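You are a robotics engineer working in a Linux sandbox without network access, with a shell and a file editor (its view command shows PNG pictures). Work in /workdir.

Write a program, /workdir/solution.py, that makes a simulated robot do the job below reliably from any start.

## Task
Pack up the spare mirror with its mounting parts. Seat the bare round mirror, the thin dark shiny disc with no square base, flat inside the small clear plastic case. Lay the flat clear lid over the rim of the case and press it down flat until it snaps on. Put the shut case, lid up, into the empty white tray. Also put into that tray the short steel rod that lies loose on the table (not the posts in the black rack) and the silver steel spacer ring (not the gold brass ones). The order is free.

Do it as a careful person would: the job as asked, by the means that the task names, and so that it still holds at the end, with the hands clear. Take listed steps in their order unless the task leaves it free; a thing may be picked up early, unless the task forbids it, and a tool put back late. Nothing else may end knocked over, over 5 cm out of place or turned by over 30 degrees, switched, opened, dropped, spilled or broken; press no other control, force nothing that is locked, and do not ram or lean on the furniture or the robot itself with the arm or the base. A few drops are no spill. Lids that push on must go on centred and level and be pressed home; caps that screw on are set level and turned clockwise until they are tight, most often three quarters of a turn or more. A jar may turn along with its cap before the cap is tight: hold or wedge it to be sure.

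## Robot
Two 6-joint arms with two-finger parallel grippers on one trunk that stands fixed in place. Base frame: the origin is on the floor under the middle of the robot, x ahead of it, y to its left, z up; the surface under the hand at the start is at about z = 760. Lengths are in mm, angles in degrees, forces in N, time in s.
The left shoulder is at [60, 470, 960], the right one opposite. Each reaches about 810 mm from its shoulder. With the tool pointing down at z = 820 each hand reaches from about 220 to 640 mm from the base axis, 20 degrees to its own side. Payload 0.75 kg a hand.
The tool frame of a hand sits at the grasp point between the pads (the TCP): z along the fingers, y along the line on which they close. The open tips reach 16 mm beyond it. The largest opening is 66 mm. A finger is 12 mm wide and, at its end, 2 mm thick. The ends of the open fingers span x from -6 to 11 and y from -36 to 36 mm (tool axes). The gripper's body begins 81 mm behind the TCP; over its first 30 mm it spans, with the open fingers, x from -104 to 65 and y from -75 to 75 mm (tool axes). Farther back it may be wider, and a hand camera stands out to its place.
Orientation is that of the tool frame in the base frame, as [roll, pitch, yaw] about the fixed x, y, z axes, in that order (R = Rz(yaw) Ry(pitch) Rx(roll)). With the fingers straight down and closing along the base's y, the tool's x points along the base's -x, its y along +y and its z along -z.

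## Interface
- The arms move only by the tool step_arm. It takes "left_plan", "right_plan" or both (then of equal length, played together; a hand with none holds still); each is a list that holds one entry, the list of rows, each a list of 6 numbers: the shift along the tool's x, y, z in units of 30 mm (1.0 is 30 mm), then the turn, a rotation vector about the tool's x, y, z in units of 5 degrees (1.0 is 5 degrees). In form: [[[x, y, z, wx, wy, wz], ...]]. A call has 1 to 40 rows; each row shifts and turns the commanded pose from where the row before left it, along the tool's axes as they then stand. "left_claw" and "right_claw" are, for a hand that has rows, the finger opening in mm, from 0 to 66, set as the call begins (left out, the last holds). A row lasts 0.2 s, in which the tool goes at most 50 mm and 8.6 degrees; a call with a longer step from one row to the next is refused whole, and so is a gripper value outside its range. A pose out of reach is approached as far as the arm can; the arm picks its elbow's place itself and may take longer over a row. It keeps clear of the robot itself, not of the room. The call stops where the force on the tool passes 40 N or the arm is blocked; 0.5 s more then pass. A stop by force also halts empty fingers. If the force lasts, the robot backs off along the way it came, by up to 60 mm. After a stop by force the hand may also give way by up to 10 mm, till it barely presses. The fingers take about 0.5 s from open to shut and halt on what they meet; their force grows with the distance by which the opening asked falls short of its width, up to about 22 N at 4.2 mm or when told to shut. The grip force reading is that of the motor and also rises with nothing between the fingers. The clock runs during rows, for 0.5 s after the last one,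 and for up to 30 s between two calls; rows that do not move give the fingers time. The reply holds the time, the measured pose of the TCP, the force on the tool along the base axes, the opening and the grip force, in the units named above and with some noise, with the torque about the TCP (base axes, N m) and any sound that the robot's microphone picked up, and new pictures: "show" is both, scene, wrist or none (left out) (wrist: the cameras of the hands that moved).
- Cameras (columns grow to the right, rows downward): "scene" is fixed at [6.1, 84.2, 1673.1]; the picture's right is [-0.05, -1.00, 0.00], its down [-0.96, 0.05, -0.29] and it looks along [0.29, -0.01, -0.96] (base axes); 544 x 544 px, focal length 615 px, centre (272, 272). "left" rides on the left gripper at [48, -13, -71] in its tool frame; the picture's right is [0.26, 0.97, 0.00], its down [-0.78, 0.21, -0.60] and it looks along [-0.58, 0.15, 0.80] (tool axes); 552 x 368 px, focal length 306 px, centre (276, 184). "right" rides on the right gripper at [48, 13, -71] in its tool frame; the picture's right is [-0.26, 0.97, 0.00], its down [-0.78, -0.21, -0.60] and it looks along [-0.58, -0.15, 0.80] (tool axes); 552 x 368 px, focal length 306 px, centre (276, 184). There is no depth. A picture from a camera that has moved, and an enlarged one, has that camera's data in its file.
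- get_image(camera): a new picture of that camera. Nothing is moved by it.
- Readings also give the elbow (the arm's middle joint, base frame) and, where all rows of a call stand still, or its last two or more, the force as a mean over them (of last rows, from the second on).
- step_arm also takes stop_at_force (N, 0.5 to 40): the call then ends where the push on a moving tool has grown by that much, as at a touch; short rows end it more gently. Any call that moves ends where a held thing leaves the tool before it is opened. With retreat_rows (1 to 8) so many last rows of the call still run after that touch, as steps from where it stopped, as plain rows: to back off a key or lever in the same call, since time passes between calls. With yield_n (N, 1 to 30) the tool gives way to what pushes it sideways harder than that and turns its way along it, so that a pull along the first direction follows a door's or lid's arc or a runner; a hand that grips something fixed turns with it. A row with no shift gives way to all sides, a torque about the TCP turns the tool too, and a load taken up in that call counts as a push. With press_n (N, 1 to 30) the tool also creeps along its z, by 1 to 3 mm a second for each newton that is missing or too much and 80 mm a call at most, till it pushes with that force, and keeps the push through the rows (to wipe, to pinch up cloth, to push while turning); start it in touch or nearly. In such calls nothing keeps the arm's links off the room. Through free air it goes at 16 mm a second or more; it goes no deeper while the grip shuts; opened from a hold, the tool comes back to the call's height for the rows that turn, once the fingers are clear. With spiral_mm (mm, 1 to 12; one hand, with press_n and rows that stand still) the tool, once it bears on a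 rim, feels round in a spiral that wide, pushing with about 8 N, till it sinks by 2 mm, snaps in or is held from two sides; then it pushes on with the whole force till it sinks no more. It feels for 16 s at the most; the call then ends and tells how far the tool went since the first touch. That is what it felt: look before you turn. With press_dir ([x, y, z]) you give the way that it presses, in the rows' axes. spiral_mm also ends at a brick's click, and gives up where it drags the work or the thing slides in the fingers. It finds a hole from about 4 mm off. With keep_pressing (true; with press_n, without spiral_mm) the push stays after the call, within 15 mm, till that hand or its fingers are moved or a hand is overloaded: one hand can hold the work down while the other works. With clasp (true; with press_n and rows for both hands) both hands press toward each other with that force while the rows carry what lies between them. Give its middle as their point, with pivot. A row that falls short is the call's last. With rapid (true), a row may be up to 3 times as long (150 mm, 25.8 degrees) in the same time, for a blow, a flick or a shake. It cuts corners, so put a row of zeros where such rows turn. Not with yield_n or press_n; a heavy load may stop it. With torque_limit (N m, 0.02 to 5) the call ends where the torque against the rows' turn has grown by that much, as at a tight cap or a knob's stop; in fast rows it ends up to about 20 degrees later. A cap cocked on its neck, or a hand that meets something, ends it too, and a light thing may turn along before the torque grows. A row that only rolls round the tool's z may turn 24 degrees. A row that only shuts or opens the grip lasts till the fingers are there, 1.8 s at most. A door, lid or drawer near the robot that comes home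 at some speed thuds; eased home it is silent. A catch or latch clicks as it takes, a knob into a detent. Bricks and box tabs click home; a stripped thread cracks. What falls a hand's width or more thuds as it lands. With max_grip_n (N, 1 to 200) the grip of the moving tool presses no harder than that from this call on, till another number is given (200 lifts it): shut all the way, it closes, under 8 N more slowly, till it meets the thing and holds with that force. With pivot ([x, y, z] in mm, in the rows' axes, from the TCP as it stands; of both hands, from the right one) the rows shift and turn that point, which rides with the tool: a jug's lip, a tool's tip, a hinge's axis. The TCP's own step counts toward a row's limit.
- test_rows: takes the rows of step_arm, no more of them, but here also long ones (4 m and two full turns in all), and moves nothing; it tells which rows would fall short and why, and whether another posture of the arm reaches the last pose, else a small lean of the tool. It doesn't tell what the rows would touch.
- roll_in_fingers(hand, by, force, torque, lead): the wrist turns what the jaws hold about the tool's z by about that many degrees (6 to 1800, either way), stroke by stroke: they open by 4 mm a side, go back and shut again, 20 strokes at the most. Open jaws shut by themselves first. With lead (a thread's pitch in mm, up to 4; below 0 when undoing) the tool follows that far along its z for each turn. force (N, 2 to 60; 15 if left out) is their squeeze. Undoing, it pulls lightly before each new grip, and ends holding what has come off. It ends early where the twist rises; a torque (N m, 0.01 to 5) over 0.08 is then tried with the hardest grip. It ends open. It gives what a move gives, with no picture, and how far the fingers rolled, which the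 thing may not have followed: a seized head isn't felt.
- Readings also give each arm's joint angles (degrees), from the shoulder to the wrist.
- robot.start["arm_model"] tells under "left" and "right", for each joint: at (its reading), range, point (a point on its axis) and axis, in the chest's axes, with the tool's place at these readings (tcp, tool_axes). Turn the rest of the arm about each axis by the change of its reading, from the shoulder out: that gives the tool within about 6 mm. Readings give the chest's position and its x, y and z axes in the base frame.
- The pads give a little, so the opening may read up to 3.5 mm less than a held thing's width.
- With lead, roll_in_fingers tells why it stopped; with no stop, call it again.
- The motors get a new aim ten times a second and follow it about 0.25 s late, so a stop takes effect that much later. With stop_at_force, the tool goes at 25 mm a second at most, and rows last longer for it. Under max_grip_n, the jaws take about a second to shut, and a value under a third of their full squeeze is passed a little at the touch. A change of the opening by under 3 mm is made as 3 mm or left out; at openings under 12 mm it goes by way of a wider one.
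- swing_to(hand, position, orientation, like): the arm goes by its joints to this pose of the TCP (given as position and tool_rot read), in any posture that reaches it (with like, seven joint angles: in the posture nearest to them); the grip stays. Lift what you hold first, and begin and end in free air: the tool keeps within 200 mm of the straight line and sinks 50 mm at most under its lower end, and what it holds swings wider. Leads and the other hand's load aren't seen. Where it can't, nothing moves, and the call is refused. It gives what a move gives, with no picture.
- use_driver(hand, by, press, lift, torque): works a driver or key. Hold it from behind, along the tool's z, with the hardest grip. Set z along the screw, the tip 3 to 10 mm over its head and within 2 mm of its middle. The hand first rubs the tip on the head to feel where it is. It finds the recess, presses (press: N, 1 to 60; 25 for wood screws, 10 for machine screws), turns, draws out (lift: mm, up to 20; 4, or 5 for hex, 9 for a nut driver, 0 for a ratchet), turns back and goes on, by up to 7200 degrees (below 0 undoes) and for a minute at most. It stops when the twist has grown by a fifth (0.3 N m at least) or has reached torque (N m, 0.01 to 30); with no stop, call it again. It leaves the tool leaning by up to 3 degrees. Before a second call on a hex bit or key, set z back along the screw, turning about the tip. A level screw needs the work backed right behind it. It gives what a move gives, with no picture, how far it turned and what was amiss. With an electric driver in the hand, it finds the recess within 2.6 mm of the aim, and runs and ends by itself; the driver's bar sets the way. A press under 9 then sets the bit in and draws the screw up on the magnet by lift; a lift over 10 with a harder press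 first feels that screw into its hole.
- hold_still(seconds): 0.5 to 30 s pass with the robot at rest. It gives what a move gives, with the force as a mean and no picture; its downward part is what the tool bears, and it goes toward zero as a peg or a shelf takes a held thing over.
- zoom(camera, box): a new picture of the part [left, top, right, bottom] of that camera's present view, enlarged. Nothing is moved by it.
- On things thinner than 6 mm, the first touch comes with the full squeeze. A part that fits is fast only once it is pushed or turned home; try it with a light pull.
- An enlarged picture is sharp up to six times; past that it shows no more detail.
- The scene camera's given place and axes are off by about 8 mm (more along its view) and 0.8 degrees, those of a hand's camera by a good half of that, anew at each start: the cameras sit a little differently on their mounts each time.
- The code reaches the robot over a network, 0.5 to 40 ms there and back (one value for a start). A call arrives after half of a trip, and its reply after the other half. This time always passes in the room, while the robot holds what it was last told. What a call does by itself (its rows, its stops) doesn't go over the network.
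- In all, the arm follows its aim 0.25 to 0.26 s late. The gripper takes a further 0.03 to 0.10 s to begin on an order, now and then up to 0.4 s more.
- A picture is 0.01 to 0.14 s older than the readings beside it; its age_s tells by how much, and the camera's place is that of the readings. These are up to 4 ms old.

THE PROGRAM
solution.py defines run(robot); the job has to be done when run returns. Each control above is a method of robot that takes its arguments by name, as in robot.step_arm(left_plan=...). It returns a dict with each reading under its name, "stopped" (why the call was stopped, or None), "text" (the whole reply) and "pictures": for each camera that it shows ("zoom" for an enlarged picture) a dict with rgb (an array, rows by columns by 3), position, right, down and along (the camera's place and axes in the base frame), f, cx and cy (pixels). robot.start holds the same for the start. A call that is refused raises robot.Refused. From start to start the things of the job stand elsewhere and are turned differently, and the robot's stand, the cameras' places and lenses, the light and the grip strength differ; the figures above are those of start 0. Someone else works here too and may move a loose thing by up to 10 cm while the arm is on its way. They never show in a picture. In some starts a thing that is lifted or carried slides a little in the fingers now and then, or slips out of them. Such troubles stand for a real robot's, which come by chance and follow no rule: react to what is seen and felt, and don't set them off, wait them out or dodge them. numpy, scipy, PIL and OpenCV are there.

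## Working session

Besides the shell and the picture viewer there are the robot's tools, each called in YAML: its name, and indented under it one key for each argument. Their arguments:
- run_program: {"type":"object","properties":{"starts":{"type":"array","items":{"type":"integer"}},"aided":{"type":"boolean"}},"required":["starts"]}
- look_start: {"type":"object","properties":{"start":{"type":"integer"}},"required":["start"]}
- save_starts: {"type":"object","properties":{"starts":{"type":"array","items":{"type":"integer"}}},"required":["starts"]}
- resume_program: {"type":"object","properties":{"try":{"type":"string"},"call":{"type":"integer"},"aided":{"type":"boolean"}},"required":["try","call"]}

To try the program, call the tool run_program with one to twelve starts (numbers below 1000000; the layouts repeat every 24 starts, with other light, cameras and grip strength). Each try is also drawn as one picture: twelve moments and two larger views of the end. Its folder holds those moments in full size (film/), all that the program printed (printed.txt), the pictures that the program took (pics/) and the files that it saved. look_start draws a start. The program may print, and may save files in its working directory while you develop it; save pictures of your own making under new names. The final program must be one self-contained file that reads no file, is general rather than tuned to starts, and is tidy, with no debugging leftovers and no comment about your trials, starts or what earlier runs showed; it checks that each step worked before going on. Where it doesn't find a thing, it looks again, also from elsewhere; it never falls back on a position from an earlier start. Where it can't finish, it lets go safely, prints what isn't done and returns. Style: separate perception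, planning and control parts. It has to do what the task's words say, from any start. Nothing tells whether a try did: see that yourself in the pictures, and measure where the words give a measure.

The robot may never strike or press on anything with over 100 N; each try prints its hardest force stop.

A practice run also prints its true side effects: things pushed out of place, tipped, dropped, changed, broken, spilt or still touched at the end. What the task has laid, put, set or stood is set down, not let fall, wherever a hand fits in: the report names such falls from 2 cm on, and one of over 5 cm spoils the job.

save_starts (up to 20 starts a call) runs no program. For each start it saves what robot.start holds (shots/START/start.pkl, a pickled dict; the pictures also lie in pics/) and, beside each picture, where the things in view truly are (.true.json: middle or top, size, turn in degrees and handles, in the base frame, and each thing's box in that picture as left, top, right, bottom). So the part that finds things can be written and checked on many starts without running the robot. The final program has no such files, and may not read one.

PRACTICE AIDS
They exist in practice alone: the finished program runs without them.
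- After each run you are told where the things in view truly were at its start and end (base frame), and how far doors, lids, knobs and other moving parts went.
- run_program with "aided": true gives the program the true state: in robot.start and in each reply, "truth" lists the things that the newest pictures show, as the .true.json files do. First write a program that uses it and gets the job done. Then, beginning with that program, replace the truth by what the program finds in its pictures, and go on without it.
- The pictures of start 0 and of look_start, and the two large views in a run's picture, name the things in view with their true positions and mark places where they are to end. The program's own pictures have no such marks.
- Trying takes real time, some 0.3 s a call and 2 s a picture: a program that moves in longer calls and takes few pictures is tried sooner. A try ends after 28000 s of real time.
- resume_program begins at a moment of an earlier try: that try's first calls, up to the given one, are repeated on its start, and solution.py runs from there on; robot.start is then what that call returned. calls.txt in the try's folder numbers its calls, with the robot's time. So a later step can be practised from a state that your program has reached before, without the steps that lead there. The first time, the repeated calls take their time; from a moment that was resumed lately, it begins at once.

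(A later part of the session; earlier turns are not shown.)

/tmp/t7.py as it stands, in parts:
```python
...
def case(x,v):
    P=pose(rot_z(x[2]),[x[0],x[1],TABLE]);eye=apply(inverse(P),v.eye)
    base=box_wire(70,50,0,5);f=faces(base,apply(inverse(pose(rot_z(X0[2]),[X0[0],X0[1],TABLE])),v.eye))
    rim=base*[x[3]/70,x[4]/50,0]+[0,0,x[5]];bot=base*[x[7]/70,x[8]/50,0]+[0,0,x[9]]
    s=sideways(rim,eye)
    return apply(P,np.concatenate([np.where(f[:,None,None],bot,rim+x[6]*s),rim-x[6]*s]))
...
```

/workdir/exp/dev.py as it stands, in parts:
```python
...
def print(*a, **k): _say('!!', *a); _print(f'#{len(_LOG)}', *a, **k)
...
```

```bash
cd /workdir; cmp solution.py runs/036_start214/solution.py && cmp solution.py runs/035_start151/solution.py && echo same file
python3 - <<'E'
import numpy as np
# tray(x,y,turn) case(x,y,turn) lid(x,y,turn) mirror(x,y) rod(x,y,turn) ring(x,y), from the run reports
D={151:((369,181,-69),(383,156,111),(383,156,111),(382,156),(377,227,-159),(339,213)),
152:((331,218,0),(357,218,91),(357,218,90),(356,217),(299,195,-90),(298,236)),
153:((287,187,-39),(266,204,51),(266,204,-129),(266,204),(298,149,51),(329,176)),
154:((405,207,86),(411,234,85),(411,234,-95),(407,235),(429,165,176),(385,170)),
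157:((309,324,70),(300,298,160),(300,298,160),(300,298),(343,345,-20),(305,361)),
158:((312,203,32),(336,217,-57),(336,217,123),(333,217),(273,205,123),(295,172)),
159:((312,228,-120),(326,253,-29),(326,253,151),(327,253),(281,207,-30),(307,187)),
160:((346,167,-7),(374,169,83),(374,169,-97),(373,171),(311,149,83),(317,188)),
161:((295,279,166),(265,288,75),(265,288,-104),(265,289),(317,244,75),(339,284)),
162:((365,279,98),(362,307,8),(362,307,-173),(361,297),(385,250,-172),(354,237)),
164:((386,259,55),(369,237,145),(369,237,-35),(371,237),(419,275,-35),(395,301)),
165:((360,115,176),(333,120,-3),(333,120,177),(337,115),(397,90,86),(402,129)),
167:((307,190,-152),(332,204,118),(332,204,118),(330,204),(288,155,118),(277,194)),
168:((353,292,-178),(327,291,-88),(327,291,92),(326,291),(387,316,92),(377,276)),
169:((281,209,-121),(266,185,-31),(266,185,149),(265,185),(321,222,-31),(284,244)),
170:((392,219,86),(395,247,176),(395,247,176),(392,243),(414,184,-4),(373,180)),
171:((327,306,65),(315,281,154),(315,281,154),(315,281),(366,324,155),(330,350)),
172:((393,250,12),(367,243,102),(367,243,101),(368,243),(431,229,-78),(414,271)),
173:((362,221,158),(336,232,68),(336,232,-112),(336,232),(402,234,-112),(393,190)),
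174:((380,182,168),(354,187,-102),(354,187,-102),(354,188),(407,154,78),(424,197)),
179:((322,294,-8),(294,298,82),(294,298,-98),(294,299),(350,263,82),(365,305)),
180:((265,345,5),(294,348,95),(294,348,94),(294,347),(227,364,94),(242,326)),
187:((368,225,175),(340,232,175),(340,232,175),(341,226),(404,199,85),(409,240)),
214:((383,333,-178),(356,330,-88),(356,330,92),(355,329),(413,357,92),(409,318))}
R=lambda a:np.array([[np.cos(np.radians(a)),-np.sin(np.radians(a))],[np.sin(np.radians(a)),np.cos(np.radians(a))]])
def gap(base,half,xy,turn,size,r=0):
    c=np.array([(a*size[0]/2,b*size[1]/2) for a in(-1,1) for b in(-1,1)])@R(turn).T+xy
    return (np.array(half)-np.abs((c-base[:2])@R(base[2])).max(0)-r).min()
for s,(t,c,l,m,r,g) in D.items():
    print(s,'to tray wall: case %.0f rod %.0f ring %.0f | mirror to case wall %.0f | lid off %.0f mm %.0f deg'%(gap(t,(73,53),c[:2],c[2],(72,52)),gap(t,(73,53),r[:2],r[2]+90,(50,12.7)),gap(t,(73,53),g,0,(0,0),12.5),gap(c,(32,22),m,0,(0,0),12.7),np.hypot(c[0]-l[0],c[1]-l[1]),abs((c[2]-l[2]+90)%180-90)))
E
ls runs/036_start170/pics | grep png | tr '\n' ' '
```

```text
same file
151 to tray wall: case 9 rod 8 ring 20 | mirror to case wall 8 | lid off 0 mm 0 deg
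152 to tray wall: case 17 rod 16 ring 22 | mirror to case wall 8 | lid off 0 mm 1 deg
153 to tray wall: case 17 rod 16 ring 21 | mirror to case wall 9 | lid off 0 mm 0 deg
154 to tray wall: case 9 rod 8 ring 22 | mirror to case wall 5 | lid off 0 mm 0 deg
157 to tray wall: case 17 rod 17 ring 24 | mirror to case wall 9 | lid off 0 mm 0 deg
158 to tray wall: case 16 rod 16 ring 23 | mirror to case wall 7 | lid off 0 mm 0 deg
159 to tray wall: case 16 rod 14 ring 22 | mirror to case wall 9 | lid off 0 mm 0 deg
160 to tray wall: case 12 rod 15 ring 23 | mirror to case wall 8 | lid off 0 mm 0 deg
161 to tray wall: case 15 rod 18 ring 19 | mirror to case wall 9 | lid off 0 mm 1 deg
162 to tray wall: case 16 rod 16 ring 20 | mirror to case wall -0 | lid off 0 mm 1 deg
164 to tray wall: case 16 rod 16 ring 21 | mirror to case wall 8 | lid off 0 mm 0 deg
165 to tray wall: case 9 rod 9 ring 20 | mirror to case wall 5 | lid off 0 mm 0 deg
167 to tray wall: case 16 rod 15 ring 23 | mirror to case wall 8 | lid off 0 mm 0 deg
168 to tray wall: case 17 rod 13 ring 24 | mirror to case wall 8 | lid off 0 mm 0 deg
169 to tray wall: case 17 rod 16 ring 25 | mirror to case wall 9 | lid off 0 mm 0 deg
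170 to tray wall: case 16 rod 15 ring 20 | mirror to case wall 5 | lid off 0 mm 0 deg
171 to tray wall: case 16 rod 15 ring 19 | mirror to case wall 9 | lid off 0 mm 0 deg
172 to tray wall: case 16 rod 15 ring 24 | mirror to case wall 8 | lid off 0 mm 1 deg
173 to tray wall: case 17 rod 16 ring 20 | mirror to case wall 9 | lid off 0 mm 0 deg
174 to tray wall: case 16 rod 16 ring 17 | mirror to case wall 9 | lid off 0 mm 0 deg
179 to tray wall: case 17 rod 16 ring 19 | mirror to case wall 9 | lid off 0 mm 0 deg
180 to tray wall: case 17 rod 12 ring 24 | mirror to case wall 9 | lid off 0 mm 1 deg
187 to tray wall: case 8 rod 10 ring 21 | mirror to case wall 3 | lid off 0 mm 0 deg
214 to tray wall: case 15 rod 17 ring 25 | mirror to case wall 8 | lid off 0 mm 0 deg
000_left.png 000_right.png 000_scene.png 004_scene.png 005_zoom.png 006_zoom.png 007_zoom.png 008_zoom.png 009_zoom.png 010_zoom.png 011_zoom.png 014_left.png 017_left.png 019_left.png 029_left.png 041_left.png 046_right.png 049_right.png 052_right.png 063_right.png 066_right.png 070_right.png 080_right.png 083_right.png 085_right.png 093_right.png 096_right.png 100_right.png 108_right.png 122_right.png 128_left.png 130_left.png 140_left.png 143_left.png 146_left.png 156_left.png 158_left.png 161_left.png 166_left.png 169_left.png 172_left.png 180_left.png 185_right.png 187_right.png 189_right.png 197_right.png 208_right.png 213_left.png 215_left.png 221_left.png 227_scene.png 228_zoom.png 229_zoom.png 230_zoom.png 231_zoom.png 232_zoom.png 233_zoom.png 234_zoom.png 236_left.png 238_left.png 245_left.png 247_left.png 250_left.png 263_left.png 266_scene.png 267_zoom.png 268_zoom.png 269_zoom.png 270_zoom.png 271_zoom.png 272_zoom.png 273_zoom.png 
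```

View /workdir/runs/036_start170/film.png

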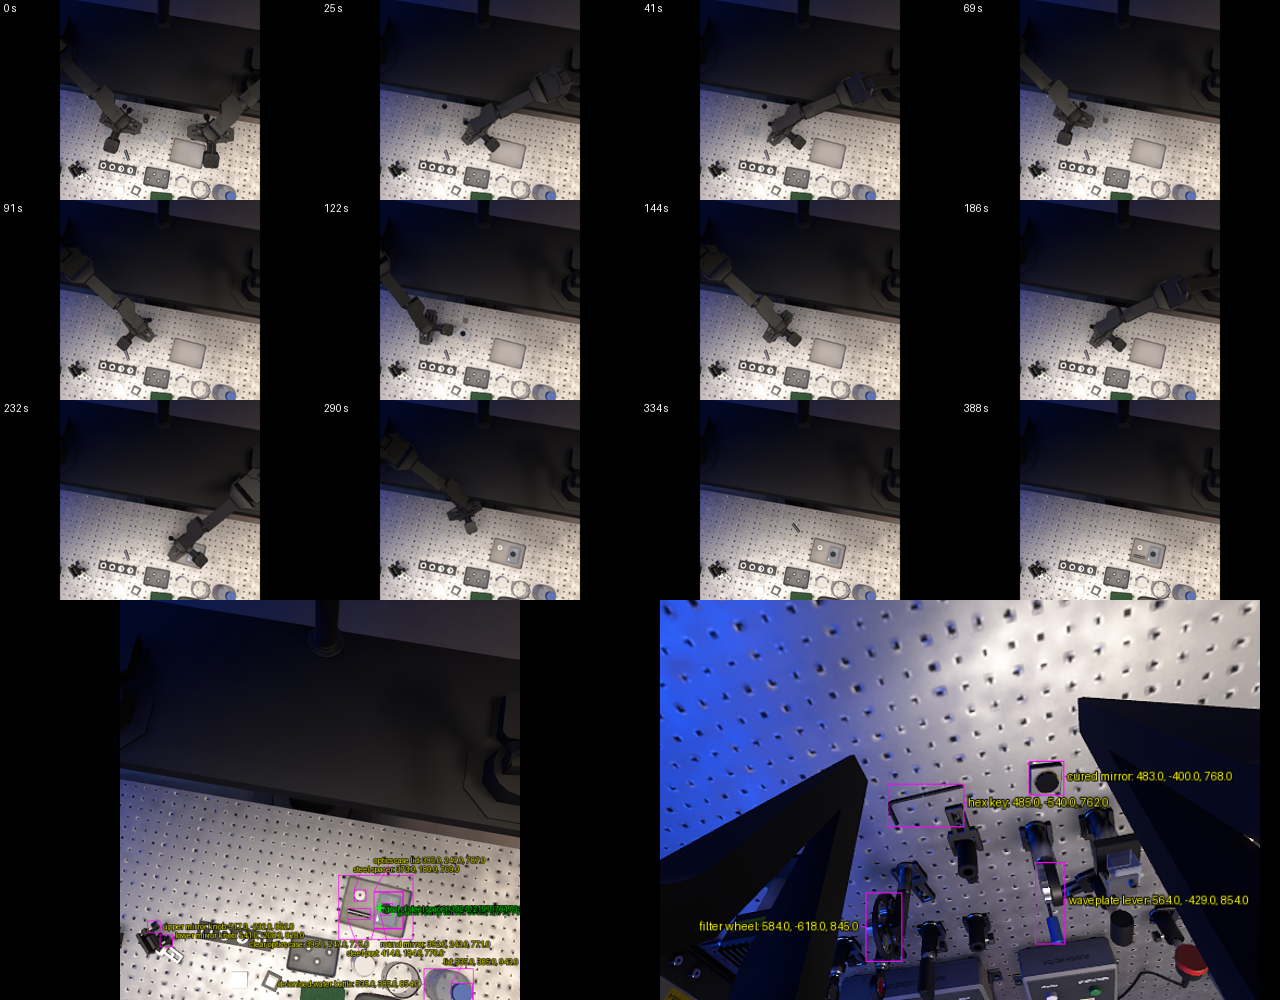

